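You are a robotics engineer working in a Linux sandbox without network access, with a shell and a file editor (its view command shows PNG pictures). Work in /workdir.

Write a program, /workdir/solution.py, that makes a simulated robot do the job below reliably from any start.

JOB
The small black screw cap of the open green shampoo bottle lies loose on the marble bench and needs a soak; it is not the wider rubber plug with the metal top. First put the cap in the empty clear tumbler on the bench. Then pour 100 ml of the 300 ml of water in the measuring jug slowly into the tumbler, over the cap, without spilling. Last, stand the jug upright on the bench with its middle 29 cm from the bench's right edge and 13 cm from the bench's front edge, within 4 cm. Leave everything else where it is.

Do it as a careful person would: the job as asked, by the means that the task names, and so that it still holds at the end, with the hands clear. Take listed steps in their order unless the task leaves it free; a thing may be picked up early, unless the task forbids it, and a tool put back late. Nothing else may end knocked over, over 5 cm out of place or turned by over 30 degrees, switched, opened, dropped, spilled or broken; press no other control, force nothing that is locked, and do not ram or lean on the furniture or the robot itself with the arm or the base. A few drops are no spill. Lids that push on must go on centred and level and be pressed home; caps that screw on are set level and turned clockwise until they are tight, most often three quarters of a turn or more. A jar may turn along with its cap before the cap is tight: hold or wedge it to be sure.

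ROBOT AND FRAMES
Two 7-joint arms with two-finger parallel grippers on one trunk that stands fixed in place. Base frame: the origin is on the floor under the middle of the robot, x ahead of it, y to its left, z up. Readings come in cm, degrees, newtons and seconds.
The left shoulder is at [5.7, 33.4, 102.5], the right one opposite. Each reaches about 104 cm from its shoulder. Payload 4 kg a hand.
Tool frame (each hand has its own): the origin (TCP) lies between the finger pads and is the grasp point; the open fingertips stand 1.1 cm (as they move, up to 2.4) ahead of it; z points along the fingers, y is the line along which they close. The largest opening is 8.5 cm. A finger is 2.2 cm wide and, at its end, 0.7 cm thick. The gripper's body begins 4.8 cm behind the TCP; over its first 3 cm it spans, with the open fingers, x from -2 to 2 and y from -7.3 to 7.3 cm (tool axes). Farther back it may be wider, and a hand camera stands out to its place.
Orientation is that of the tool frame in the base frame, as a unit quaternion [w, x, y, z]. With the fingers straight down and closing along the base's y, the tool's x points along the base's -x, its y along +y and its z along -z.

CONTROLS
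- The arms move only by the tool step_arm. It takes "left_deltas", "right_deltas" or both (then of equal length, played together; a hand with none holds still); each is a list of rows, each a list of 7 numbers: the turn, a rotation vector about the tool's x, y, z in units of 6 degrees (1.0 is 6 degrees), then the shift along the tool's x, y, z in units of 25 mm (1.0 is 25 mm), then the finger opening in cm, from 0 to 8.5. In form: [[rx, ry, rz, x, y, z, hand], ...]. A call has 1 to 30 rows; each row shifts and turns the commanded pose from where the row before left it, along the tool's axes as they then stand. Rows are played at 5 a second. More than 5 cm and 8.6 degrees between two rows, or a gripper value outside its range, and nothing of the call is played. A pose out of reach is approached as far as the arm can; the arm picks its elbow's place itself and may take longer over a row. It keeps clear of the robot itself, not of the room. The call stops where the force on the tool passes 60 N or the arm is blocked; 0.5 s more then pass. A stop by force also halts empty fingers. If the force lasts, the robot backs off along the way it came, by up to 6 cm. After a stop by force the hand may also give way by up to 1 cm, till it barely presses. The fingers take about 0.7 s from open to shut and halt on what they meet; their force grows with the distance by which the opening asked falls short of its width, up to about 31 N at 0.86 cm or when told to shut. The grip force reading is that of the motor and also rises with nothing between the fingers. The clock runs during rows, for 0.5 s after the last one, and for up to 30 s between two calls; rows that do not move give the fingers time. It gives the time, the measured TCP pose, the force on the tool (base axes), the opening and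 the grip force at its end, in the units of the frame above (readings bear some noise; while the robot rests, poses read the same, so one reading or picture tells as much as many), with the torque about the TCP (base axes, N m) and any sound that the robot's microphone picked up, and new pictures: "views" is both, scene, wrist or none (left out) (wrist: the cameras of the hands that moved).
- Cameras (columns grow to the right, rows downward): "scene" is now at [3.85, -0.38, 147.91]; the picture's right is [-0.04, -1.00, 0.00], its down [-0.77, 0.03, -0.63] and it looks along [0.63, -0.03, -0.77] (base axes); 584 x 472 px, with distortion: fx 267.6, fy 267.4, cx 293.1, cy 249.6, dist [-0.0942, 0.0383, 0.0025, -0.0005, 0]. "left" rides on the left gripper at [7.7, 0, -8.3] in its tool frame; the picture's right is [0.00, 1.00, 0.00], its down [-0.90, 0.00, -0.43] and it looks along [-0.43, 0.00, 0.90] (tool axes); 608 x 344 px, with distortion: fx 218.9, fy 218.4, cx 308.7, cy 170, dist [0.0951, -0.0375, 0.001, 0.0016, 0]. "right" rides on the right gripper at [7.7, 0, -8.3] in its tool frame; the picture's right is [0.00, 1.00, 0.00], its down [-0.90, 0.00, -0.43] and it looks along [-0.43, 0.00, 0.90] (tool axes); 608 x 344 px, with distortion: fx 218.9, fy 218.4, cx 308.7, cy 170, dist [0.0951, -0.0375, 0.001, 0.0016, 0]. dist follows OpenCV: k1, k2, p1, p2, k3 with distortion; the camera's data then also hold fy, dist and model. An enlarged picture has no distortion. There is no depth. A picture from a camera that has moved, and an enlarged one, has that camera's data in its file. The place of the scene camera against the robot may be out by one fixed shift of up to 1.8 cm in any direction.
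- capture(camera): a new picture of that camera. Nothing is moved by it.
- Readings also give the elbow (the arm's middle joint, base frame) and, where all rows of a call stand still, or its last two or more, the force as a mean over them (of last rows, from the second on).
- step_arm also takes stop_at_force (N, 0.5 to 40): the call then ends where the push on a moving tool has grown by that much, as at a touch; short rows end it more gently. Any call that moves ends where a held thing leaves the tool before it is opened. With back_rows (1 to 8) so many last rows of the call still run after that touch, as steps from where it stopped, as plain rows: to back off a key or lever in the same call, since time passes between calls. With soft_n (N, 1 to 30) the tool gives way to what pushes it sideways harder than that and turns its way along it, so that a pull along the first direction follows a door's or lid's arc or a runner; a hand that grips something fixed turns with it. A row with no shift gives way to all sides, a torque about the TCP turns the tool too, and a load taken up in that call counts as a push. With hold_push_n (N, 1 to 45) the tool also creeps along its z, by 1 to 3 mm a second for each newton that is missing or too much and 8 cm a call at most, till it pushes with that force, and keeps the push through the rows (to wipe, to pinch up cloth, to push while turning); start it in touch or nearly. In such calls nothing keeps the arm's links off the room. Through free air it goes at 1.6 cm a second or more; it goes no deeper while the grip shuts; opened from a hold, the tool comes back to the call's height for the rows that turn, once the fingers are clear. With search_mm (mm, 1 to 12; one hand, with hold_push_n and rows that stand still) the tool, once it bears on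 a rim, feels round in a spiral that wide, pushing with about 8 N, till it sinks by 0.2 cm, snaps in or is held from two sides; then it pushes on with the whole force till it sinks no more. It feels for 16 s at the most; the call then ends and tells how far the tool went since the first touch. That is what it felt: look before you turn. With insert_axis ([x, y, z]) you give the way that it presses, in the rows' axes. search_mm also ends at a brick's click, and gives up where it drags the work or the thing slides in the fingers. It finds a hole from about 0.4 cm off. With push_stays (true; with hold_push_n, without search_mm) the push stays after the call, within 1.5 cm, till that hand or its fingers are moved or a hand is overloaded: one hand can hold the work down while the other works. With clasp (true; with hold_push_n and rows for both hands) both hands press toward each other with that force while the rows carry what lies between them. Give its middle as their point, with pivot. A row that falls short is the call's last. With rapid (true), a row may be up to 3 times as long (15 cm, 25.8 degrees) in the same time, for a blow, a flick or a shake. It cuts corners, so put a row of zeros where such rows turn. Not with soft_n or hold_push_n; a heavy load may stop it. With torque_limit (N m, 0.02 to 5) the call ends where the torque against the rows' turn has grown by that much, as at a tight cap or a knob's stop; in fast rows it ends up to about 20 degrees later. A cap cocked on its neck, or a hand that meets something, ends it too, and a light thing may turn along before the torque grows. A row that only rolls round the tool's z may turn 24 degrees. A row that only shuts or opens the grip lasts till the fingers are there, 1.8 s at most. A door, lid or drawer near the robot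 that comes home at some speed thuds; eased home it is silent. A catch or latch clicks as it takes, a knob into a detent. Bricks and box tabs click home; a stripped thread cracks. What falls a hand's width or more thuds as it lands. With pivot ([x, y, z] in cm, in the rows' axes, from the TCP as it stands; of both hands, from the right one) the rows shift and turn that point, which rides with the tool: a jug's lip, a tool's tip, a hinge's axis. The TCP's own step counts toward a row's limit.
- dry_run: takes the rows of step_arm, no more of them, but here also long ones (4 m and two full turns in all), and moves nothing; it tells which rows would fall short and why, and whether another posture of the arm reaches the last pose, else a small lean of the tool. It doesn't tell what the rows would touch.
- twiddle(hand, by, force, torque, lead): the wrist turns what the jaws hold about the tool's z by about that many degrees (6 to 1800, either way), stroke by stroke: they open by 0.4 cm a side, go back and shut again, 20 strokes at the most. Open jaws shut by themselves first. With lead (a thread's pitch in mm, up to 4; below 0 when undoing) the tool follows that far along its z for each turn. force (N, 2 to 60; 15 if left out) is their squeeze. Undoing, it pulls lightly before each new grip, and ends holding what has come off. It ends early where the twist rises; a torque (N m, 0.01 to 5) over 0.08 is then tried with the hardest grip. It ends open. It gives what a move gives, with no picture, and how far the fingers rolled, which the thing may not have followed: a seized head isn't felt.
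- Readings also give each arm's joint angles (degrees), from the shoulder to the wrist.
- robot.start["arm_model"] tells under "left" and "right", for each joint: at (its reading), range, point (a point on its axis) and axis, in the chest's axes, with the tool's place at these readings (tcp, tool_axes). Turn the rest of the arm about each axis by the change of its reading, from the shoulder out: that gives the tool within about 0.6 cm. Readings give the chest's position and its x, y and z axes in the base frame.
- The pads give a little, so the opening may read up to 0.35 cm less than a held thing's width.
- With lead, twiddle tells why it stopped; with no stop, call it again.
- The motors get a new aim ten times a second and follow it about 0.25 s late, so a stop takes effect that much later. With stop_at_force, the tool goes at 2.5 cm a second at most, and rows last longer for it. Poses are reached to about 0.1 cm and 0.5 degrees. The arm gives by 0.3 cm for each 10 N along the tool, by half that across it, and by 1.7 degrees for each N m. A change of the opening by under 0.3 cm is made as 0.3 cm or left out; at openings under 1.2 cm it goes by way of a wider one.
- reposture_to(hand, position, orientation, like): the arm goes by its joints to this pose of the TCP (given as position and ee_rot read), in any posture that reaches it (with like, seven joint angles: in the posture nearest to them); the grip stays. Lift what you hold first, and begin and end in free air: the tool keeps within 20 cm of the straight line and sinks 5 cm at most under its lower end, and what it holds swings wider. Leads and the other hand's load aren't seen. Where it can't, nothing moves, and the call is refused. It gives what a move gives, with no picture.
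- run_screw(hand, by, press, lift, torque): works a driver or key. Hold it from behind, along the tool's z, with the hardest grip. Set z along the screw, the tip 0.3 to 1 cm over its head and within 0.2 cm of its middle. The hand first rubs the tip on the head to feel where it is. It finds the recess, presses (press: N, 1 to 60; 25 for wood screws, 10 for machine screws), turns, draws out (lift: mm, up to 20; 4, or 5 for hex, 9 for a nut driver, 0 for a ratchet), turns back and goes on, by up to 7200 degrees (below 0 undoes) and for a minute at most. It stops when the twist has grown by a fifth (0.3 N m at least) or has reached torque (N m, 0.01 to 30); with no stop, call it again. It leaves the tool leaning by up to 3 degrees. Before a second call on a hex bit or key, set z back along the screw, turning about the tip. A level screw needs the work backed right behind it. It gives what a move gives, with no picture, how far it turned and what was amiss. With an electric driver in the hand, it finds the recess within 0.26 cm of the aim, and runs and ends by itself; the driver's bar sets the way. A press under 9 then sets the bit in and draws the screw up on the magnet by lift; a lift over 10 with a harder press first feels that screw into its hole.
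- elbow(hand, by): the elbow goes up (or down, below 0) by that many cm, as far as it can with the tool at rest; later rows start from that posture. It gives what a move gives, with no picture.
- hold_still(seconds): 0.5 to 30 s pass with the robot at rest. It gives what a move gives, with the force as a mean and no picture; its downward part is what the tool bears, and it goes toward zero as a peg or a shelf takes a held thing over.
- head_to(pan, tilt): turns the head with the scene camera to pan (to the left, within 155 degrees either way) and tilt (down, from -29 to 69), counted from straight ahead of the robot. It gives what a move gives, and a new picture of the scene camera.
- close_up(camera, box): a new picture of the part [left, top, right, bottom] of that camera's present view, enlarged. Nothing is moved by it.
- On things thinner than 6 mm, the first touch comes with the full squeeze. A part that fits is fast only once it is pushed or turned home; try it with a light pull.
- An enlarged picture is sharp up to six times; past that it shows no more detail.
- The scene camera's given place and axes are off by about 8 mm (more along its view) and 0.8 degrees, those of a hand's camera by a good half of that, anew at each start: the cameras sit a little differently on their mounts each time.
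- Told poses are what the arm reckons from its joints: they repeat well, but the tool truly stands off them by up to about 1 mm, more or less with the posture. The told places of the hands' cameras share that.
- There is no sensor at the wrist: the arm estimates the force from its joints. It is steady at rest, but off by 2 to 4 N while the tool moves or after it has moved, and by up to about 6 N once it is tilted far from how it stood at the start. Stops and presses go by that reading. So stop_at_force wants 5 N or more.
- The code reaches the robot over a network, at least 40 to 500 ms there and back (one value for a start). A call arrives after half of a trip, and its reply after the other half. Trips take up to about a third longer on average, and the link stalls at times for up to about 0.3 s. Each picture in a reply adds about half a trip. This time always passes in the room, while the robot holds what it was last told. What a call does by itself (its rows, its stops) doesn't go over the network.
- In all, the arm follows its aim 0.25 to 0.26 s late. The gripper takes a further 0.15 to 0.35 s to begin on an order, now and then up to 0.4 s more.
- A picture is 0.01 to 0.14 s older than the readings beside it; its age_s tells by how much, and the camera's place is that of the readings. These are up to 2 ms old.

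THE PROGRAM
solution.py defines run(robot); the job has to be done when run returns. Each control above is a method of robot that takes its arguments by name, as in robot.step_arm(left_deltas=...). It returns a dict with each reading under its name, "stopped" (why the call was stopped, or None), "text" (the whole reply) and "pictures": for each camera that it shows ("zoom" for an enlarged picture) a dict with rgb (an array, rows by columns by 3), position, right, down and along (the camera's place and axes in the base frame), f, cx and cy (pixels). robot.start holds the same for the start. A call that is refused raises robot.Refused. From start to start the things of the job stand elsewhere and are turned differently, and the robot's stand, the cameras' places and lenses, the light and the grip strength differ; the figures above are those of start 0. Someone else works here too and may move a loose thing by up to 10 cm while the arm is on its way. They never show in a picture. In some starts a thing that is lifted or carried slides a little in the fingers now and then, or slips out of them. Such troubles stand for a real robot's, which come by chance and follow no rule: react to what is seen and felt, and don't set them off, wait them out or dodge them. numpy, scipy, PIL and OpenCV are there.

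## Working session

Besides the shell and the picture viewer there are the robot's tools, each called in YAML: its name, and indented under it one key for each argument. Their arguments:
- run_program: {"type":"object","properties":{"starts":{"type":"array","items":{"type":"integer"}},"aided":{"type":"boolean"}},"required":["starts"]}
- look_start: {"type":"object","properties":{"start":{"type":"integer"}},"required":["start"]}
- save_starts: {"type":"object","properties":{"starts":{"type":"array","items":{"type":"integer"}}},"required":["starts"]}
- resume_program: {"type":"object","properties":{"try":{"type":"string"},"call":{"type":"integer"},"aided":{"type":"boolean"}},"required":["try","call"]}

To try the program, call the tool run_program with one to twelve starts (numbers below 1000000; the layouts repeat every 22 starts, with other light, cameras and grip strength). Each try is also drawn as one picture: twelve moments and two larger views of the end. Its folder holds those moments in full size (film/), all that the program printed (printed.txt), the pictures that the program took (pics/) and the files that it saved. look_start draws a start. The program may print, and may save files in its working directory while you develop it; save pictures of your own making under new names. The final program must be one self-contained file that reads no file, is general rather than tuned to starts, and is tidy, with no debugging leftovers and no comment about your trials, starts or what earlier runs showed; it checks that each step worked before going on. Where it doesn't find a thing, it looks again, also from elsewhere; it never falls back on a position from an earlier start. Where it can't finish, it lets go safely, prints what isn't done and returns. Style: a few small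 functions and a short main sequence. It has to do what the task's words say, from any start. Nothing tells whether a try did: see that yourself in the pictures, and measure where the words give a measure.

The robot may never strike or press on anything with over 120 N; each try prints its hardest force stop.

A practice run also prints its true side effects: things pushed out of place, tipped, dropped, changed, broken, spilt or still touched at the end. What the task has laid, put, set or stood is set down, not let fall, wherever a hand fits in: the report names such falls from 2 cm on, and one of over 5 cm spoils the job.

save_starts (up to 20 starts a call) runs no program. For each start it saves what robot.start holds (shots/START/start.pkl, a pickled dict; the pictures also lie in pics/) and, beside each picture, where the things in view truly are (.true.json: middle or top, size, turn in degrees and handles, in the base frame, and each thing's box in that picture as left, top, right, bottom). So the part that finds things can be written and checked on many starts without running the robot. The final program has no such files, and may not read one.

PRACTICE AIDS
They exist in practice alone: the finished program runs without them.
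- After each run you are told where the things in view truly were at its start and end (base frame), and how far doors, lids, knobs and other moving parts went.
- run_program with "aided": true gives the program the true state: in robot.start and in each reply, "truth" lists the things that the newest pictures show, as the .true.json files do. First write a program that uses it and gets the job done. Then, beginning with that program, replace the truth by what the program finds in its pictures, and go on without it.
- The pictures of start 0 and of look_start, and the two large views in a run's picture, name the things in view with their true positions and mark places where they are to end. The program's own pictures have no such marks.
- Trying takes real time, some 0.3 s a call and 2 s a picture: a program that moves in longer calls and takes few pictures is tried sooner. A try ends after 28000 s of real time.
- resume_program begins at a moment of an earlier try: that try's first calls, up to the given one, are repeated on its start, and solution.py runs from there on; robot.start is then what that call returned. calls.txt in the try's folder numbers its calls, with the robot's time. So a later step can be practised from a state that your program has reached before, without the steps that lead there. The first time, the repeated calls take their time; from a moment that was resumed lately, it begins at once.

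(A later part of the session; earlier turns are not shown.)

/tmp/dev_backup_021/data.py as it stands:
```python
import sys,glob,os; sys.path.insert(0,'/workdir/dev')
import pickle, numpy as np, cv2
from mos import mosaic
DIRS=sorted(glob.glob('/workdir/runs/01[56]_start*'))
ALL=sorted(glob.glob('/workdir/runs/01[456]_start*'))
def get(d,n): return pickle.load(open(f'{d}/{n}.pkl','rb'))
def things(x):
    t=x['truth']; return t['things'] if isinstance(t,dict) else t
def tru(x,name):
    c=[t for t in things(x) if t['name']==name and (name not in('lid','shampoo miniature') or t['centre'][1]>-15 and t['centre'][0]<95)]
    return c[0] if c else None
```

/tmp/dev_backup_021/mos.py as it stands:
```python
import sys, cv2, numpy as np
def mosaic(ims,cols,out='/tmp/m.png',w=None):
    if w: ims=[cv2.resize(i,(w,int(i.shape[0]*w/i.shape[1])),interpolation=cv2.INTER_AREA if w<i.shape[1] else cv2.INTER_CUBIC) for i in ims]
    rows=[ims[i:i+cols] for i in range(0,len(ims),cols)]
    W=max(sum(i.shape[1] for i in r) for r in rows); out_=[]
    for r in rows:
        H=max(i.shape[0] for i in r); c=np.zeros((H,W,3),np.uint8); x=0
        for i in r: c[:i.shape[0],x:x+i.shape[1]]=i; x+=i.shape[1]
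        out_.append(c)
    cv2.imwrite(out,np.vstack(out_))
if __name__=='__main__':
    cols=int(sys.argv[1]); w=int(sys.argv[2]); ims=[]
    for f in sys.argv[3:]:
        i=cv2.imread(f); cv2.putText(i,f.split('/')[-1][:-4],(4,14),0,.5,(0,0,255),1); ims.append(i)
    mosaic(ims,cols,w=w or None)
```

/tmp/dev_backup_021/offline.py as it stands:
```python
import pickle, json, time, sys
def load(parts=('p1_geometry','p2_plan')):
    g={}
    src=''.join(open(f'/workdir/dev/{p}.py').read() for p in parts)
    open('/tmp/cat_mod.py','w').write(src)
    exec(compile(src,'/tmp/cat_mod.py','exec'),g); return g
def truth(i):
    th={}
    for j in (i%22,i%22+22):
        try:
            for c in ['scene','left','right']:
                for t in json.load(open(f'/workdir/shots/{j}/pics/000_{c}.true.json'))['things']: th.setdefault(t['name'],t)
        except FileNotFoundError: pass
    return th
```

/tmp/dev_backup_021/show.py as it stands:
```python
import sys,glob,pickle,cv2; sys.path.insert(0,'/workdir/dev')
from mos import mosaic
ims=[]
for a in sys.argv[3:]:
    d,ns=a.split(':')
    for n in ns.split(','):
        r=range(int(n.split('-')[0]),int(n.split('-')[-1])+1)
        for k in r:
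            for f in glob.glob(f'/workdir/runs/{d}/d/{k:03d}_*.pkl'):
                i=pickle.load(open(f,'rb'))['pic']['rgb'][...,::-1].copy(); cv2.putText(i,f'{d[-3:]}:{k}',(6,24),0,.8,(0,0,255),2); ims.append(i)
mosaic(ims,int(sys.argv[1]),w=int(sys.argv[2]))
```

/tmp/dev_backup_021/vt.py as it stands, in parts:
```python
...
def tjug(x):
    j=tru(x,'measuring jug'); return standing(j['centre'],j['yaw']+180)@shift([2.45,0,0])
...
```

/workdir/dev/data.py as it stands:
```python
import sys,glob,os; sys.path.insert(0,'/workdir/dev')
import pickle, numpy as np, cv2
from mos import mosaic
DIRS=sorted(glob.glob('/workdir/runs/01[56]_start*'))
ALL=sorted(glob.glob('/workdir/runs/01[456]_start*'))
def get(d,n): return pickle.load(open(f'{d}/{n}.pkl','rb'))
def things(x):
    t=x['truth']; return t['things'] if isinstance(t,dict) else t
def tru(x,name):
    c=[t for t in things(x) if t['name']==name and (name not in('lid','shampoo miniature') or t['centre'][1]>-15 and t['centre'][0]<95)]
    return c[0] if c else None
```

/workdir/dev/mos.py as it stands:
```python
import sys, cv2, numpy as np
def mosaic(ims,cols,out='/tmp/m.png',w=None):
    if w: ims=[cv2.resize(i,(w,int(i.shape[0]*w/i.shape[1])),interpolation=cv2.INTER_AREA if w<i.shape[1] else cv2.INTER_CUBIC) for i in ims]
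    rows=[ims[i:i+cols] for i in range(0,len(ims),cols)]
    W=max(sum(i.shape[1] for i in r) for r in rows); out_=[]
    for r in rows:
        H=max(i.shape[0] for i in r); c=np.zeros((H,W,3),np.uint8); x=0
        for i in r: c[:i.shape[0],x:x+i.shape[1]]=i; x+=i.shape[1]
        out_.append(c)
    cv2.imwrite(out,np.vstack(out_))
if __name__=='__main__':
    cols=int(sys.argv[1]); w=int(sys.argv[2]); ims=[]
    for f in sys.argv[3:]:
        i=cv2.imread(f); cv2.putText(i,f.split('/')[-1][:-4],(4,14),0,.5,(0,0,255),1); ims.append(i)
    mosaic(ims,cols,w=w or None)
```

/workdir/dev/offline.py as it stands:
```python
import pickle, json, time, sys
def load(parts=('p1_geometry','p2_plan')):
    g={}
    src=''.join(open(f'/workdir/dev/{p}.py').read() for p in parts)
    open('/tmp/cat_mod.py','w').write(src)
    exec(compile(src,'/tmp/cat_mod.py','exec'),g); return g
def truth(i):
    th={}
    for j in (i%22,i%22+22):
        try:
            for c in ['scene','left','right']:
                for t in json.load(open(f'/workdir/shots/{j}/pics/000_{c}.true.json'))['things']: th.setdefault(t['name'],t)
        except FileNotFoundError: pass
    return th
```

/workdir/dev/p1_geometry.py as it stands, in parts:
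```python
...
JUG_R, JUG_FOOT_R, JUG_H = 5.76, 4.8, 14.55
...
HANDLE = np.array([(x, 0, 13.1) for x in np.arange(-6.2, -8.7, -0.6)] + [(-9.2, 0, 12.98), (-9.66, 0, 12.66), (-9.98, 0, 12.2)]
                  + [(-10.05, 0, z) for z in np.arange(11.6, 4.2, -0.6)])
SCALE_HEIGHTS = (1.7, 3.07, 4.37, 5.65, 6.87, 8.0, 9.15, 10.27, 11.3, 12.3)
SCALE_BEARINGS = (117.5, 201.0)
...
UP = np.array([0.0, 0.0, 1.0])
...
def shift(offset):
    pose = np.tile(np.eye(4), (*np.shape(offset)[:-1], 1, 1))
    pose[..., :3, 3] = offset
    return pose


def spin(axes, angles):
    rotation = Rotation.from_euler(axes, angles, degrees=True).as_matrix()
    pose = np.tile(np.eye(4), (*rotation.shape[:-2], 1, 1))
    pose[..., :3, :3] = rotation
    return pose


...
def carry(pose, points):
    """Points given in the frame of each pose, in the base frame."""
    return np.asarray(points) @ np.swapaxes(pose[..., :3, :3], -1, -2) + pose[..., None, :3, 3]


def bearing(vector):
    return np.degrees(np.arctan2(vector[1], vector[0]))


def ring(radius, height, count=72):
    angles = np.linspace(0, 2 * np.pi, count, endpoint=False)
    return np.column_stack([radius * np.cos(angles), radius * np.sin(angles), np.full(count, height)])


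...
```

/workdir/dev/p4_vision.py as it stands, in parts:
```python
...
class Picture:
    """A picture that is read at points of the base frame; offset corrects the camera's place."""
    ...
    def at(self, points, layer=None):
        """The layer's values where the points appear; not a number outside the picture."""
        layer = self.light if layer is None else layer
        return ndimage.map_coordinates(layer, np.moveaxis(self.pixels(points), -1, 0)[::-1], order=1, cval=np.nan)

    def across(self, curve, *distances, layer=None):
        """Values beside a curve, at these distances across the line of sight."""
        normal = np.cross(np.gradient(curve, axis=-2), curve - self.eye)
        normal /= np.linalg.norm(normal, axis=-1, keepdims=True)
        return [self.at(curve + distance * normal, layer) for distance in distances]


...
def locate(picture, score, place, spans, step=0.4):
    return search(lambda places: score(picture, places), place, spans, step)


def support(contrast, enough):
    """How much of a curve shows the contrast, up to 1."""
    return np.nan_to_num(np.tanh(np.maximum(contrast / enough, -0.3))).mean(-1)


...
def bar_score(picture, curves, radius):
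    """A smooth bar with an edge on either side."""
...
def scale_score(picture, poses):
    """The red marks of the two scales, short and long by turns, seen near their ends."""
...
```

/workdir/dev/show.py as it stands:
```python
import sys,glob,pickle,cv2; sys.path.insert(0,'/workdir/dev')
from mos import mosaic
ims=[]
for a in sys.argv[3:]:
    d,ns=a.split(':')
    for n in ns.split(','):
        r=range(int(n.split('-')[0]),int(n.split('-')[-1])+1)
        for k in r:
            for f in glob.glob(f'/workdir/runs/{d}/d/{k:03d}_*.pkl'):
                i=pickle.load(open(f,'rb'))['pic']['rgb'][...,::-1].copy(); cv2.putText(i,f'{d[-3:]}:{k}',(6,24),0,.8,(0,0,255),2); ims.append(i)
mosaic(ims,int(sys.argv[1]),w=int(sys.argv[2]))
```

```bash
cd /workdir; echo == 187;  grep -vE "withdraw|rim_score|confirm" runs/022_start187/log.txt | cut -c1-170 | head -60; grep -E "water|INJECT|tip|take" runs/022_start187/log.txt | cut -c1-150 | tail -42
```

```text
== 187
[   0.0     0] FAULT midpour /workdir/runs/022_start187
[  16.6    35] 6 locate (tumbler_score) -> ([83.43 18.5  80.  ], 0.5351324)
[  16.6    37] 6 locate (tumbler_score) -> ([80.83 17.88 82.11], 0.72456884)
[  16.6    56] 7 locate (tumbler_score) -> ([81.19 17.94 80.  ], 0.7177217)
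[  16.6    58] 7 survey () -> (tumbler=[81.19 17.94] goal=[ 82.49 -23.94] jug=[89.76 -7.39 80.  ]@-72)
[  16.6    59] 7 locate (cap_score) -> ([81.07 29.37 80.85], 0.9042683)
[  16.6    59] 7 locate (cap_score) -> ([78.74 17.14 81.95], -0.019125137)
[  16.6    59] 7 find_cap () -> [81.07 29.37]
[  16.6    63] 7 > pick_cap (cost=11.47 style=(-28.13, 70, 0) side=left)
[  27.7    66] 8 grip left 4.2 4.22 [-2.5, -0.9, -0.9]
[  31.0    76] 10 pad_offset () -> ([ 0.3  -0.54 -0.48], 0.6850706)
[  31.0    77] 10 locate (cap_score) -> ([81.89 29.23 80.85], 0.6501454)
[  31.0    77] 10 realign ([ 0.82 -0.13]) -> None
[  31.0    79] 11 locate (tumbler_score) -> ([82.01 17.86 80.  ], 0.8076045)
[  35.5    89] 14 pad_offset () -> ([ 0.28 -0.59 -0.52], 0.67345065)
[  35.5    89] 14 locate (cap_score) -> ([82.11 28.97 80.85], 0.821543)
[  35.5    89] 14 realign ([ 0.22 -0.27]) -> None
[  35.5    92] 15 locate (tumbler_score) -> ([82.23 17.59 80.  ], 0.80456257)
[  40.2    98] 18 grip left 0 2.05 [-1.5, -0.3, -0.6]
[  43.9   106] 20 locate (tumbler_score) -> ([82.15 17.43 80.  ], 0.22171582)
[  45.2   108] 21 grip left 0 2.05 [-1.9, -0.5, -1.4]
[  49.0   113] 22 next_step TROUBLE the tumbler is not seen from above
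[  50.3   115] 23 grip left 3.2 3.17 [-1.0, -1.1, 0.6]
[  58.8   135] 29 locate (tumbler_score) -> ([82.23 17.57 80.  ], 0.7309861)
[  58.8   137] 29 locate (tumbler_score) -> ([82.1  17.54 80.11], 0.7369857)
[  58.8   150] 30 locate (tumbler_score) -> ([82.26 17.57 80.  ], 0.73333293)
[  58.8   152] 30 survey () -> (tumbler=[82.26 17.57] goal=[ 83.53 -24.34] jug=[90.78 -7.8  80.  ]@-70)
[  58.8   153] 30 locate (cap_score) -> ([82.24 28.97 80.85], 0.90270764)
[  58.8   153] 30 locate (cap_score) -> ([79.32 16.68 81.95], -0.020834474)
[  58.8   153] 30 find_cap () -> [82.24 28.97]
[  58.8   155] 30 > pick_cap (cost=13.42 style=(-28.38, 70, 0) side=left)
[  69.1   158] 31 grip left 4.2 4.22 [-1.1, 1.1, 0.0]
[  72.5   165] 33 pad_offset () -> ([ 0.3  -0.59 -0.47], 0.70468664)
[  72.5   165] 33 locate (cap_score) -> ([82.16 29.12 80.85], 0.7007316)
[  72.5   165] 33 realign ([-0.09  0.16]) -> None
[  72.5   167] 34 locate (tumbler_score) -> ([82.17 17.72 80.  ], 0.80702275)
[  76.8   176] 37 pad_offset () -> ([ 0.24 -0.56 -0.44], 0.6718623)
[  76.8   176] 37 locate (cap_score) -> ([82.22 29.01 80.85], 0.81623346)
[  76.8   176] 37 realign ([ 0.07 -0.11]) -> None
[  76.8   179] 38 locate (tumbler_score) -> ([82.23 17.61 80.  ], 0.8076748)
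[  81.7   185] 41 grip left 0 2.05 [-1.6, 0.0, -0.7]
[  85.5   194] 43 locate (tumbler_score) -> ([82.15 17.56 80.  ], 0.4706049)
[  89.7   200] 45 grip left 2.7 2.77 [-2.7, 1.0, -1.4]
[  96.1   209] 48 locate (tumbler_score) -> ([82.24 17.6  80.  ], 0.8042443)
[  96.1   209] 48 realign ([-0.09 -0.04]) -> None
[  96.1   209] 48 next_step (ml=0.00 tilt=0.00) -> None
[  97.5   217] 52 locate (tumbler_score) -> ([82.17 17.57 80.  ], 0.71989125)
[  97.5   218] 52 locate (tumbler_score) -> ([81.59 17.43 80.44], 0.72820646)
[  97.5   226] 53 locate (tumbler_score) -> ([82.17 17.57 80.  ], 0.71989125)
[  97.5   228] 53 survey () -> (tumbler=[82.17 17.57] goal=[ 83.42 -24.34] jug=[90.67 -7.8  80.  ]@-72)
[  97.5   228] 53 locate (cap_score) -> ([83.91 17.59 80.85], 0.80021995)
[  97.5   228] 53 locate (cap_score) -> ([82.61 17.3  81.95], 0.79917413)
[  97.5   228] 53 find_cap () -> None
[  97.5   231] 53 > take_jug (cost=32.64 lift=12 heading=270 drop=12 side=left gdip=3.00 place=[ 82.82 -25.38  80.  ]@-120)
[ 107.0   234] 54 grip left 3.6 3.63 [-0.5, 1.1, -1.8]
[ 116.1   244] 56 locate (tumbler_score) -> ([93.28  6.37 80.  ], 0.11445222)
[ 119.1   251] 59 locate (tumbler_score) -> ([82.17 17.57 80.  ], 0.8040107)
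[ 119.1   256] 61 pad_offset () -> ([-0.16 -0.58 -0.33], 0.6672624)
[ 119.1   257] 61 fit_jug () -> ([91.33 -8.08 79.89]@-79, 0.76)
[ 127.1   266] 63 grip left 0 1.25 [-4.4, -0.6, -1.6]
[  97.5   231] 53 > take_jug (cost=32.64 lift=12 heading=270 drop=12 side=left gdip=3.00 place=[ 82.82 -25.38  80.  ]@-120)
[ 142.2   308] 68 tip (54.00) -> None
[ 142.2   332] 70 water_volume () -> None
[ 144.8   347] 71 tip (58.00) -> None
[ 146.0   366] 72 tip (59.40) -> None
[ 146.0   369] 73 water_volume () -> None
[ 147.3   383] 74 tip (60.80) -> None
[ 147.3   387] 75 water_volume () -> None
[ 148.8   405] 76 tip (62.20) -> None
[ 148.8   408] 77 water_volume () -> None
[ 150.1   425] 78 tip (63.60) -> None
[ 150.1   431] 79 water_volume () -> None
[ 151.5   450] 80 tip (65.00) -> None
[ 151.5   455] 81 water_volume () -> None
[ 153.0   488] 82 tip (66.40) -> None
[ 153.0   493] 83 water_volume () -> None
[ 154.3   521] 84 tip (67.80) -> None
[ 154.3   526] 85 water_volume () -> 26.91
[ 155.6   554] 86 tip (69.20) -> None
[ 155.6   559] 87 water_volume () -> 48.30
[ 155.6   559] INJECT midpour
[ 160.7   624] 88 tip (0) -> None
[ 187.4   683] 100 > take_jug (cost=35.54 lift=12 heading=255 drop=12 side=left gdip=3.00 place=[ 82.8  -25.38  80.  ]@-120)
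[ 229.4   745] 115 tip (54.00) -> None
[ 229.4   753] 117 water_volume () -> 57.96
[ 233.1   768] 118 tip (66.20) -> None
[ 234.3   778] 119 tip (67.60) -> None
[ 234.3   782] 120 water_volume () -> 59.34
[ 235.6   796] 121 tip (69.00) -> None
[ 235.6   799] 122 water_volume () -> 63.48
[ 237.1   815] 123 tip (70.69) -> None
[ 237.1   817] 124 water_volume () -> 78.66
[ 239.0   837] 125 tip (54.00) -> None
[ 239.0   840] 126 water_volume () -> 89.01
[ 241.9   859] 127 tip (70.69) -> None
[ 242.9   869] 128 tip (71.31) -> None
[ 242.9   872] 129 water_volume () -> 97.98
[ 244.8   887] 130 tip (54.00) -> None
[ 244.8   890] 131 water_volume () -> 102.81
[ 248.9   900] 132 tip (0) -> None
```

```bash
cd /workdir; grep -A14 "tip (0)" runs/022_start182/log.txt | cut -c1-200 | head -40; grep -B3 -A3 TROUBLE runs/022_start182/log.txt | cut -c1-200 | tail -20;  grep -A8 "88 tip" runs/022_start187/log.txt | cut -c1-200; python3 dev/show.py 3 600 022_start177:30,50 022_start187:20,43 022_start186:24-31 022_start182:10,14
```

```text
[ 145.2   300] 67 tip (0) -> None
[ 145.2   300] 67 > set_down ([ 78.03 -14.36  80.  ]@60, 11)
[ 151.7   316] 69 fit_jug () -> ([ 77.54 -14.32  90.92]@57, 0.55)
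[ 151.7   316] 69 check_grip bar [-0.05  0.5   0.26] yaw -9.2
[ 160.6   328] 72 grip right 3.6 3.64 [1.8, 1.9, 0.4]
[ 160.6   328] 72 next_step TROUBLE step_arm was refused: row 1 steps farther than a row can; nothing moved
[ 173.9   343] 74 withdraw () -> None
[ 173.9   343] 74 withdraw () -> None
[ 175.1   354] 78 locate (tumbler_score) -> ([65.97  2.83 80.  ], 0.97609013)
[ 175.1   355] 78 locate (tumbler_score) -> ([65.77  2.83 80.18], 0.97775954)
[ 175.1   357] 78 locate (rim_score) -> ([ 78.2 -14.2  80. ], 0.86167866)
[ 175.1   357] 78 locate (rim_score) -> ([ 78.24 -14.13  79.96], 0.86208904)
[ 175.1   363] 79 locate (tumbler_score) -> ([65.94  2.83 80.  ], 0.9763662)
[ 175.1   364] 79 locate (rim_score) -> ([ 78.33 -14.22  79.89], 0.8826501)
[ 175.1   364] 79 locate (rim_score) -> ([ 78.2  -14.22  80.  ], 0.8832568)
--
[ 245.8   780] 121 tip (0) -> None
[ 245.8   780] 121 > set_down ([ 72.48 -29.15  80.  ]@140, 3)
[ 250.5   793] 123 fit_jug () -> ([ 72.5  -29.1   83.02]@146, 0.41)
[ 250.5   793] 123 check_grip bar [ 0.   -0.46  0.18] yaw 1.7
[ 258.2   806] 126 grip right 3.6 3.6 [2.8, 0.7, 0.1]
[ 258.2   806] 126 next_step (ml=104.88 tilt=72.70) -> None
[ 271.4   825] 128 withdraw () -> None
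[ 271.4   825] 128 withdraw () -> None
[ 272.6   835] 132 locate (tumbler_score) -> ([65.97  2.83 80.  ], 0.88103914)
[ 272.6   835] 132 locate (tumbler_score) -> ([65.94  2.83 80.  ], 0.88151187)
[ 272.6   837] 132 locate (rim_score) -> ([ 72.43 -29.23  80.  ], 0.8544479)
[ 272.6   838] 132 locate (rim_score) -> ([ 72.39 -29.21  80.02], 0.85516137)
[ 272.6   846] 133 locate (tumbler_score) -> ([65.94  2.83 80.  ], 0.88151187)
[ 272.6   846] 133 locate (rim_score) -> ([ 72.46 -29.23  79.98], 0.882241)
[ 272.6   846] 133 locate (rim_score) -> ([ 72.43 -29.23  80.  ], 0.88132554)
[  48.2    94] 22 next_step TROUBLE injected drop
[  49.6    95] 23 grip left 3.2 3.2 [0.7, 0.7, 0.3]
[  51.6    98] 24 withdraw TROUBLE the left hand did not arrive: it fell short
[  56.0   104] 25 withdraw () -> None
[  57.2   126] 29 locate (tumbler_score) -> ([66.73  3.23 80.  ], 0.974322)
[  57.2   130] 29 locate (tumbler_score) -> ([66.58  3.23 80.16], 0.97533864)
--
[ 141.9   294] 65 check_grip bar [0.   0.06 0.15] yaw -6.1
[ 141.9   297] 66 locate (tumbler_score) -> ([65.99  2.83 80.  ], 0.98734206)
[ 141.9   297] 66 confirm_tumbler () -> None
[ 141.9   298] 66 tip TROUBLE step_arm was refused: row 1 steps farther than a row can; nothing moved
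[ 145.2   300] 67 tip (0) -> None
[ 145.2   300] 67 > set_down ([ 78.03 -14.36  80.  ]@60, 11)
[ 151.7   316] 69 fit_jug () -> ([ 77.54 -14.32  90.92]@57, 0.55)
[ 151.7   316] 69 check_grip bar [-0.05  0.5   0.26] yaw -9.2
[ 160.6   328] 72 grip right 3.6 3.64 [1.8, 1.9, 0.4]
[ 160.6   328] 72 next_step TROUBLE step_arm was refused: row 1 steps farther than a row can; nothing moved
[ 173.9   343] 74 withdraw () -> None
[ 173.9   343] 74 withdraw () -> None
[ 175.1   354] 78 locate (tumbler_score) -> ([65.97  2.83 80.  ], 0.97609013)
[ 160.7   624] 88 tip (0) -> None
[ 160.7   624] 88 > set_down ([91.33 -8.08 80.  ]@-79, 11)
[ 166.8   640] 90 fit_jug () -> ([91.64 -8.04 90.44]@-77, 0.56)
[ 166.8   640] 90 check_grip bar [ 0.22 -0.41 -0.22] yaw 4.6
[ 174.4   651] 93 grip left 3.6 3.56 [-4.9, -1.0, -1.8]
[ 174.4   651] 93 next_step TROUBLE injected mid pour
[ 186.3   662] 95 withdraw () -> None
[ 186.3   662] 95 withdraw () -> None
[ 187.4   669] 99 locate (tumbler_score) -> ([82.13 17.57 80.  ], 0.6905876)
```

View /tmp/m.png

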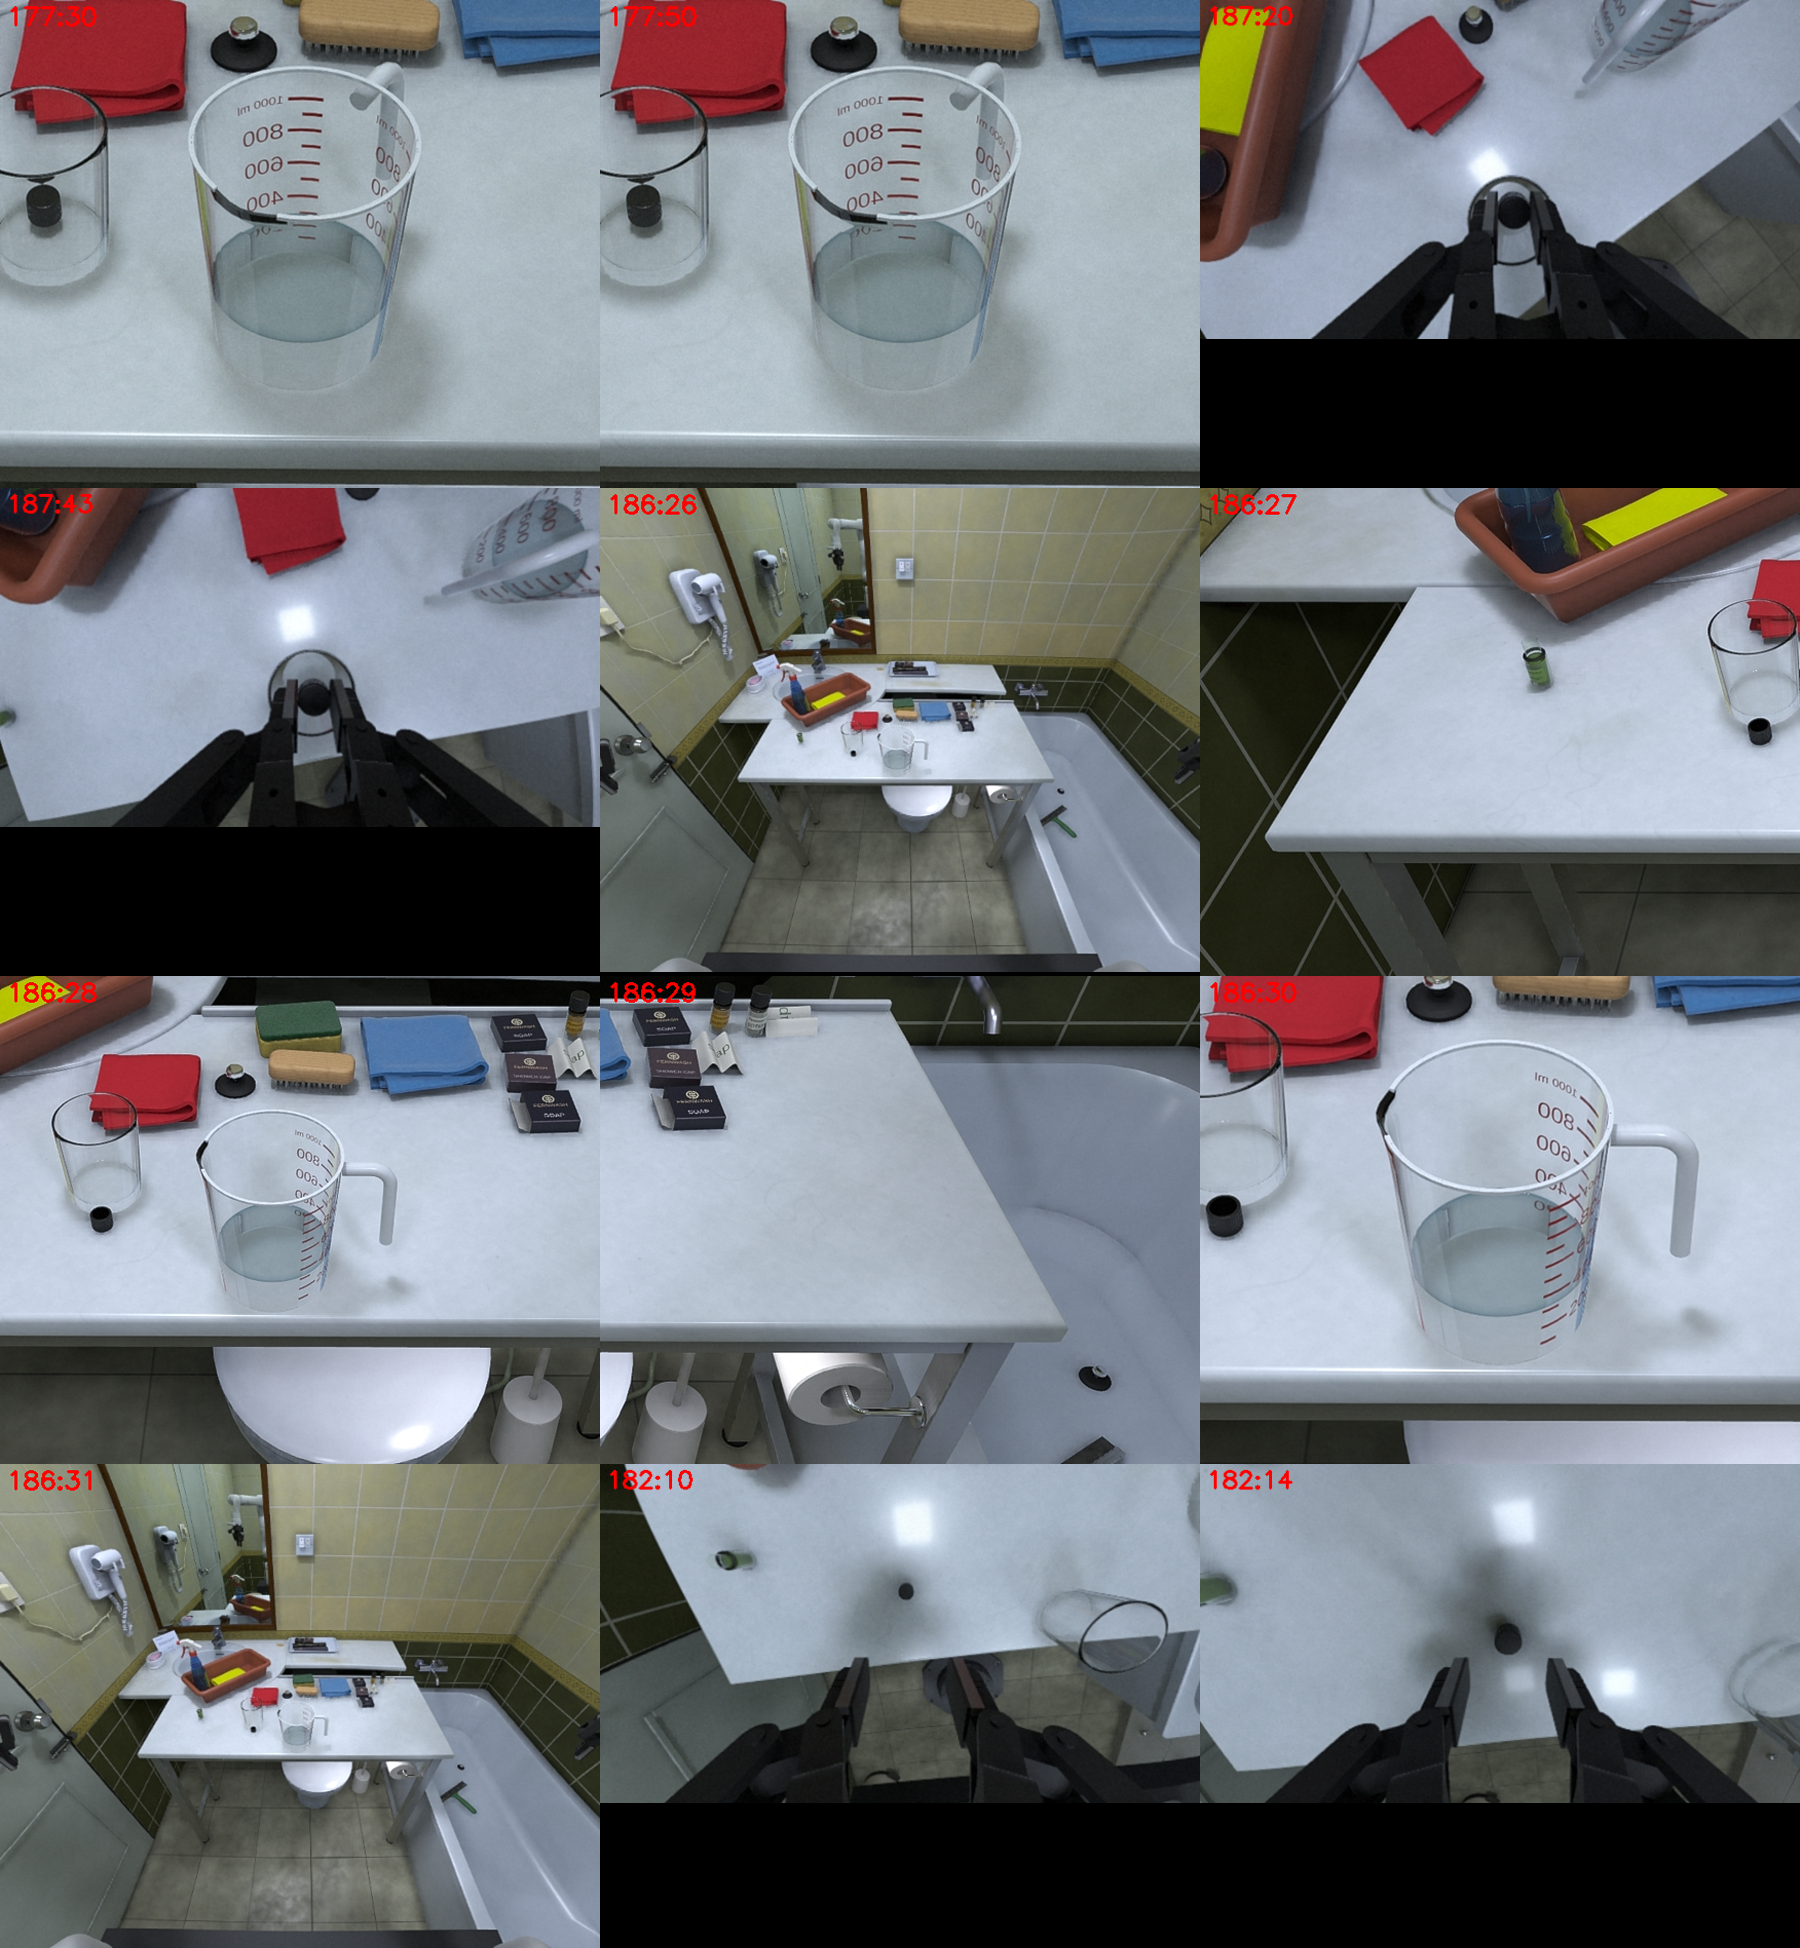

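```bash
cd /workdir; ls runs/015_start114 runs/014_start110; cat /tmp/t7.py | head -40; python3 - <<'E'
import sys; sys.path.insert(0,'/workdir/dev')
from vt import *
for f in sorted(glob.glob('/workdir/runs/022_start186/d/*.pkl'))[:16]:
    x=pickle.load(open(f,'rb'))
    if x['truth']: print(f[-14:],x['state']['time_s'],[(t['name'],t['centre']) for t in things(x) if t['name'] in('lid','tumbler')])
E
grep -E "INJECT|grip|TROUBLE" runs/022_start186/log.txt | head
```

```text
runs/014_start110:
c1.pkl
c1.png
c2.pkl
c2.png
calls.txt
film
film.png
grip.dat
j1.pkl
j1.png
j2.pkl
j2.png
jugz.pkl
jugz.png
jugz2.pkl
jugz2.png
pics
printed.txt
scene.pkl
scene.png
scene2.pkl
scene2.png
solution.py
t1.pkl
t1.png
tile0.pkl
tile0.png
tile1.pkl
tile1.png
tile2.pkl
tile2.png
times.txt
tumz.pkl
tumz.png

runs/015_start114:
c1.pkl
c1.png
c2.pkl
c2.png
calls.txt
film
film.png
grip.dat
j1.pkl
j1.png
j2.pkl
j2.png
jugz.pkl
jugz.png
jugz2.pkl
jugz2.png
pics
printed.txt
scene.pkl
scene.png
scene2.pkl
scene2.png
solution.py
t1.pkl
t1.png
tile0.pkl
tile0.png
tile1.pkl
tile1.png
tile2.pkl
tile2.png
times.txt
tumz.pkl
tumz.png
import sys; sys.path.insert(0,'/workdir/dev')
from vt import *
globals().update(load(('p1_geometry','p2_plan','p3_robot','p4_vision','p5_job')))
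st=pickle.load(open('/workdir/shots/0/start.pkl','rb')); arms=[Arm(st,s) for s in SIDES]
for a in arms:
    for h in (5,-25):
        T=a.forward(a.posture(SIDES[a.side]*h,22,62,90)[None])[0][0]; print(a.side,h,T[:3,3],T[:3,2],T[:3,0])
ims=[];LUT=cv2.applyColorMap(np.arange(256,dtype=np.uint8)[None],2)[0]; V={}
class B:
    def park(s,x): pass
    def panorama(s): return Picture(pano(s.d),s.head_offset)
    def head_picture(s,p,z): return Picture(get(s.d,'jugz')['pic'],s.head_offset)
for i,d in enumerate(DIRS):
    b=B(); b.d=d; b.head_offset=np.zeros(3); x=get(d,'scene'); tt=np.array(tru(x,'tumbler')['centre'][:2]); J=tjug(x); cap=np.array(tru(x,'lid')['centre'][:2]); t=time.time()
    v,P=survey(b); v.cap=find_cap(b,P,v); v.clutter=cl=find_clutter(P,v); e=v.cap-cap; V[int(d[-3:])]=v
    print(d[-3:],b.head_offset[2].round(2),'cap',e,'tum',v.tumbler-tt-e,'jug',(v.jug-J)[:2,3]-e,round(bearing((np.linalg.inv(J)@v.jug)[:2,0])),'goal-jug',v.goal-(cap+[1,-54])-(v.jug-J)[:2,3],round(time.time()-t,1),flush=True)
    if i%2==0:
        f=v.front; im=np.full((50*6,130*6,3),255,np.uint8)
        for p in cl[np.argsort(cl[:,2])]: cv2.rectangle(im,(int((68-p[1])*6),int((f+48-p[0])*6),6,6),tuple(int(q) for q in LUT[int((p[2]-80)*21)]),-1)
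        bt=np.array(([t['centre'][:2] for t in things(x) if 'shampoo' in t['name'] and t['centre'][1]>0]+[[0,0]])[0])
        for p,rr in ((tt,3.9),(J[:2,3],5.7),(cap,1),(bt,1.2)): p=p+e; cv2.circle(im,(int((68.5-p[1])*6),int((f+48.5-p[0])*6)),int(rr*6),(0,0,0))
        ims+=[im]
pickle.dump(V,open('/tmp/V.pkl','wb')); mosaic(ims[:10],2)
/003_scene.pkl 16.8 [('lid', [77.0, 29.0, 80.8]), ('tumbler', [82.0, 18.7, 84.6])]
d/004_zoom.pkl 16.8 [('lid', [77.0, 29.0, 80.8]), ('tumbler', [82.0, 18.7, 84.6])]
d/005_zoom.pkl 16.8 [('lid', [77.0, 29.0, 80.8]), ('tumbler', [82.0, 18.7, 84.6])]
d/006_zoom.pkl 16.8 [('lid', [77.0, 29.0, 80.8]), ('tumbler', [82.0, 18.7, 84.6])]
d/007_zoom.pkl 16.8 [('lid', [77.0, 29.0, 80.8]), ('tumbler', [82.0, 18.7, 84.6])]
d/010_left.pkl 31.9 [('lid', [77.0, 29.0, 80.8]), ('tumbler', [82.0, 18.7, 84.6])]
d/011_zoom.pkl 31.9 [('lid', [77.0, 29.0, 80.8]), ('tumbler', [82.0, 18.7, 84.6])]
d/012_zoom.pkl 31.9 [('lid', [77.0, 29.0, 80.8]), ('tumbler', [82.0, 18.7, 84.6])]
d/014_left.pkl 36.3 [('lid', [77.0, 29.0, 80.8]), ('tumbler', [82.0, 18.7, 84.6])]
d/015_zoom.pkl 36.3 [('lid', [77.0, 29.0, 80.8]), ('tumbler', [82.0, 18.7, 84.6])]
d/016_zoom.pkl 36.3 [('lid', [77.0, 29.0, 80.8]), ('tumbler', [82.0, 18.7, 84.6])]
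/026_scene.pkl 57.0 [('lid', [77.0, 18.3, 80.8]), ('tumbler', [82.0, 18.7, 84.6])]
d/027_zoom.pkl 57.0 [('lid', [77.0, 18.3, 80.8]), ('tumbler', [82.0, 18.7, 84.6])]
d/028_zoom.pkl 57.0 [('lid', [77.0, 18.3, 80.8]), ('tumbler', [82.0, 18.7, 84.6])]
d/029_zoom.pkl 57.0 [('lid', [77.0, 18.3, 80.8]), ('tumbler', [82.0, 18.7, 84.6])]
d/030_zoom.pkl 57.0 [('lid', [77.0, 18.3, 80.8]), ('tumbler', [82.0, 18.7, 84.6])]
[  29.0    58] 8 grip left 4.2 4.25 [1.6, 1.6, 0.0]
[  41.3    89] 18 grip left 0 2.03 [0.0, -1.7, 0.9]
[  41.3    89] INJECT droplow
[  46.9    97] 22 grip left 0 0.0 [-0.6, 0.4, -0.9]
[  46.9    97] 22 next_step TROUBLE injected drop
[  48.4   100] 23 grip left 3.2 3.2 [-0.4, 0.3, -1.1]
[  57.0   155] 30 next_step TROUBLE no hand can get at the cap
[  68.7   179] 35 next_step TROUBLE no hand can get at the cap
[  80.5   210] 40 next_step TROUBLE no hand can get at the cap
[  91.0   240] 45 next_step TROUBLE no hand can get at the cap
```

```bash
cd /workdir; cat > /tmp/t25.py <<'E'
import sys; sys.path.insert(0,'/workdir/dev')
from vt import *
import re
from multiprocessing import Pool
F=[]
for d in ALL:
    for n in ('jugz','jugz2'): F.append((f'{d[-3:]}:{n}',f'{d}/{n}.pkl'))
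for r in sorted(glob.glob('/workdir/runs/02[012]_*')):
    seen=set()
    for l in open(r+'/log.txt'):
        m=re.match(r'\[.*?\] (\d+) survey \(\) -> .*jug=\[\s*(\S+)\s+(\S+)',l)
        if m and glob.glob(f'{r}/d/{int(m[1]):03d}_zoom.pkl'):
            k=(round(float(m[2])/4),round(float(m[3])/4))
            if k not in seen: seen.add(k); F.append((f'{r[-3:]}:{m[1]}',f'{r}/d/{int(m[1]):03d}_zoom.pkl'))
def old_scale(picture, poses):
    marks = [(start + along, z) for start in SCALE_BEARINGS for index, z in enumerate(SCALE_HEIGHTS) for along in (1.5, 5, 8.5, 13, 17)[:5 if index % 2 else 3]]
    angles, heights = np.array(marks).T
    points = carry(spin("z", angles), np.c_[4.8 + 0.059 * heights, 0 * heights, heights][:, None])[:, 0]
    red = picture.colour[..., 0] - picture.colour[..., 1]
    under, on, over = (picture.at(carry(poses, points + step * UP), red) for step in (-0.5, 0, 0.5))
    return support(on - (under + over) / 2, 0.12)
def one(a):
    name,f=a; x=pickle.load(open(f,'rb'))
    if not x['truth'] or not tru(x,'measuring jug'): return None
    T=tjug(x); P=Picture(x['pic'],x.get('offset',np.zeros(3)))
    p,q=locate(P,rim_score,T[:3,3],(4,4,0),.3); p,q=locate(P,rim_score,p,(3,2,3),.2)
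    if q<.4: return None
    poses=shift(p)@spin('z',np.arange(360))
    l,m,r=P.across(p+ring(JUG_R,JUG_H,360),-.3,0,.3); ridge=np.nan_to_num(np.tanh(np.maximum((m-np.maximum(l,r))/.1,-1)))
    return dict(name=name,f=f,true=bearing(T[:2,0]),p=p,view=bearing(P.eye-p),handle=bar_score(P,carry(poses,HANDLE),.6),new=scale_score(P,poses),old=old_scale(P,poses),ridge=ridge,light=m)
if __name__=='__main__':
    with Pool(2) as p: R=[r for r in p.map(one,F) if r]
    pickle.dump(R,open('/tmp/heads.pkl','wb')); print(len(R))
E
export OMP_NUM_THREADS=1 MALLOC_TRIM_THRESHOLD_=2000000000 MALLOC_MMAP_THRESHOLD_=2000000000; time python3 /tmp/t25.py; cat > /tmp/t26.py <<'E'
import pickle,numpy as np
from scipy import ndimage as nd
R=pickle.load(open('/tmp/heads.pkl','rb'))
def ev(name,f):
    E=[];M=[]
    for r in R:
        s=f(r); d=(np.arange(360)-r['true']+180)%360-180; e=d[np.argmax(s)]; E.append(e); M.append(s[abs(d)<=12].max()-s[abs(d)>20].max())
    E=np.array(E); M=np.array(M); o=np.argsort(M)[:5]
    print(f'{name:28s} rms {np.sqrt(np.mean(E[abs(E)<20]**2)):.1f} >6: {(abs(E)>6).sum()} >20: {(abs(E)>20).sum()} max {abs(E[abs(E)<20]).max():.0f}',[(R[i]['name'],round(M[i],2)) for i in o])
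gap=lambda r,w=31:1-nd.uniform_filter1d(r['ridge'],w,mode='wrap')
ev('handle',lambda r:r['handle']); ev('old',lambda r:r['old']); ev('new',lambda r:r['new']); ev('gap',gap)
ev('h+old',lambda r:r['handle']+r['old']); ev('h+new',lambda r:r['handle']+r['new']); ev('h+new/2',lambda r:r['handle']+r['new']/2)
for w in (21,31,41):
  for k in (.3,.6): ev(f'h+new/2+{k}gap{w}',lambda r:r['handle']+r['new']/2+k*gap(r,w))
ev('h+old+new/2+gap',lambda r:r['handle']+r['old']+r['new']/2+.4*gap(r))
print(np.round(np.mean([np.roll(r['ridge'],-int(round(r['true'])))[np.arange(-40,41,4)] for r in R],0),2))
E
python3 /tmp/t26.py | sed 's/np.float64//g'
```

```text
130
handle                       rms 4.7 >6: 34 >20: 13 max 14 [('130:jugz2', np.float32(-0.3)), ('128:jugz2', np.float32(-0.28)), ('116:jugz2', np.float32(-0.24)), ('133:jugz2', np.float32(-0.16)), ('133:jugz', np.float32(-0.13))]
old                          rms 2.1 >6: 31 >20: 27 max 11 [('114:jugz', np.float32(-0.07)), ('114:jugz2', np.float32(-0.07)), ('122:jugz', np.float32(-0.06)), ('184:7', np.float32(-0.05)), ('184:29', np.float32(-0.05))]
new                          rms 1.9 >6: 30 >20: 27 max 12 [('168:7', np.float32(-0.17)), ('163:97', np.float32(-0.16)), ('163:46', np.float32(-0.14)), ('136:88', np.float32(-0.13)), ('114:jugz2', np.float32(-0.1))]
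gap                          rms 3.8 >6: 13 >20: 2 max 11 [('128:jugz2', np.float32(-0.07)), ('172:48', np.float32(-0.04)), ('118:jugz2', np.float32(0.01)), ('154:26', np.float32(0.01)), ('110:jugz', np.float32(0.01))]
h+old                        rms 3.3 >6: 14 >20: 4 max 12 [('128:jugz2', np.float32(-0.24)), ('177:7', np.float32(-0.1)), ('177:30', np.float32(-0.05)), ('116:jugz2', np.float32(-0.01)), ('172:97', np.float32(0.01))]
h+new                        rms 2.2 >6: 6 >20: 3 max 9 [('128:jugz2', np.float32(-0.11)), ('177:7', np.float32(-0.08)), ('177:30', np.float32(-0.07)), ('114:jugz2', np.float32(0.03)), ('116:jugz2', np.float32(0.03))]
h+new/2                      rms 2.9 >6: 11 >20: 3 max 9 [('128:jugz2', np.float32(-0.18)), ('177:7', np.float32(-0.08)), ('177:30', np.float32(-0.02)), ('130:jugz2', np.float32(0.01)), ('116:jugz2', np.float32(0.02))]
h+new/2+0.3gap21             rms 3.0 >6: 10 >20: 1 max 9 [('128:jugz2', np.float32(-0.06)), ('177:7', np.float32(0.08)), ('177:30', np.float32(0.13)), ('172:97', np.float32(0.16)), ('133:jugz2', np.float32(0.23))]
h+new/2+0.6gap21             rms 3.1 >6: 12 >20: 1 max 9 [('128:jugz2', np.float32(-0.07)), ('182:133', np.float32(0.3)), ('172:97', np.float32(0.31)), ('172:48', np.float32(0.31)), ('122:jugz2', np.float32(0.35))]
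h+new/2+0.3gap31             rms 2.4 >6: 5 >20: 0 max 8 [('128:jugz2', np.float32(0.03)), ('177:7', np.float32(0.07)), ('177:30', np.float32(0.12)), ('172:97', np.float32(0.15)), ('166:95', np.float32(0.28))]
h+new/2+0.6gap31             rms 1.9 >6: 0 >20: 0 max 6 [('128:jugz2', np.float32(0.06)), ('172:97', np.float32(0.27)), ('182:133', np.float32(0.29)), ('177:7', np.float32(0.29)), ('177:30', np.float32(0.3))]
h+new/2+0.3gap41             rms 2.5 >6: 5 >20: 0 max 8 [('128:jugz2', np.float32(0.02)), ('177:7', np.float32(0.07)), ('177:30', np.float32(0.12)), ('172:97', np.float32(0.17)), ('166:95', np.float32(0.2))]
h+new/2+0.6gap41             rms 2.1 >6: 1 >20: 0 max 8 [('128:jugz2', np.float32(0.04)), ('166:95', np.float32(0.25)), ('177:7', np.float32(0.3)), ('182:133', np.float32(0.31)), ('177:30', np.float32(0.32))]
h+old+new/2+gap              rms 2.1 >6: 2 >20: 0 max 8 [('177:7', np.float32(0.12)), ('177:30', np.float32(0.14)), ('128:jugz2', np.float32(0.14)), ('172:97', np.float32(0.19)), ('155:77', np.float32(0.41))]
[ 0.96  0.96  0.97  0.96  0.96  0.94 -0.24 -0.21 -0.18 -0.19 -0.24 -0.17
 -0.12 -0.19 -0.27  0.94  0.94  0.95  0.95  0.95  0.94]
real	0m55.479s
user	1m43.758s
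sys	0m1.052s
```

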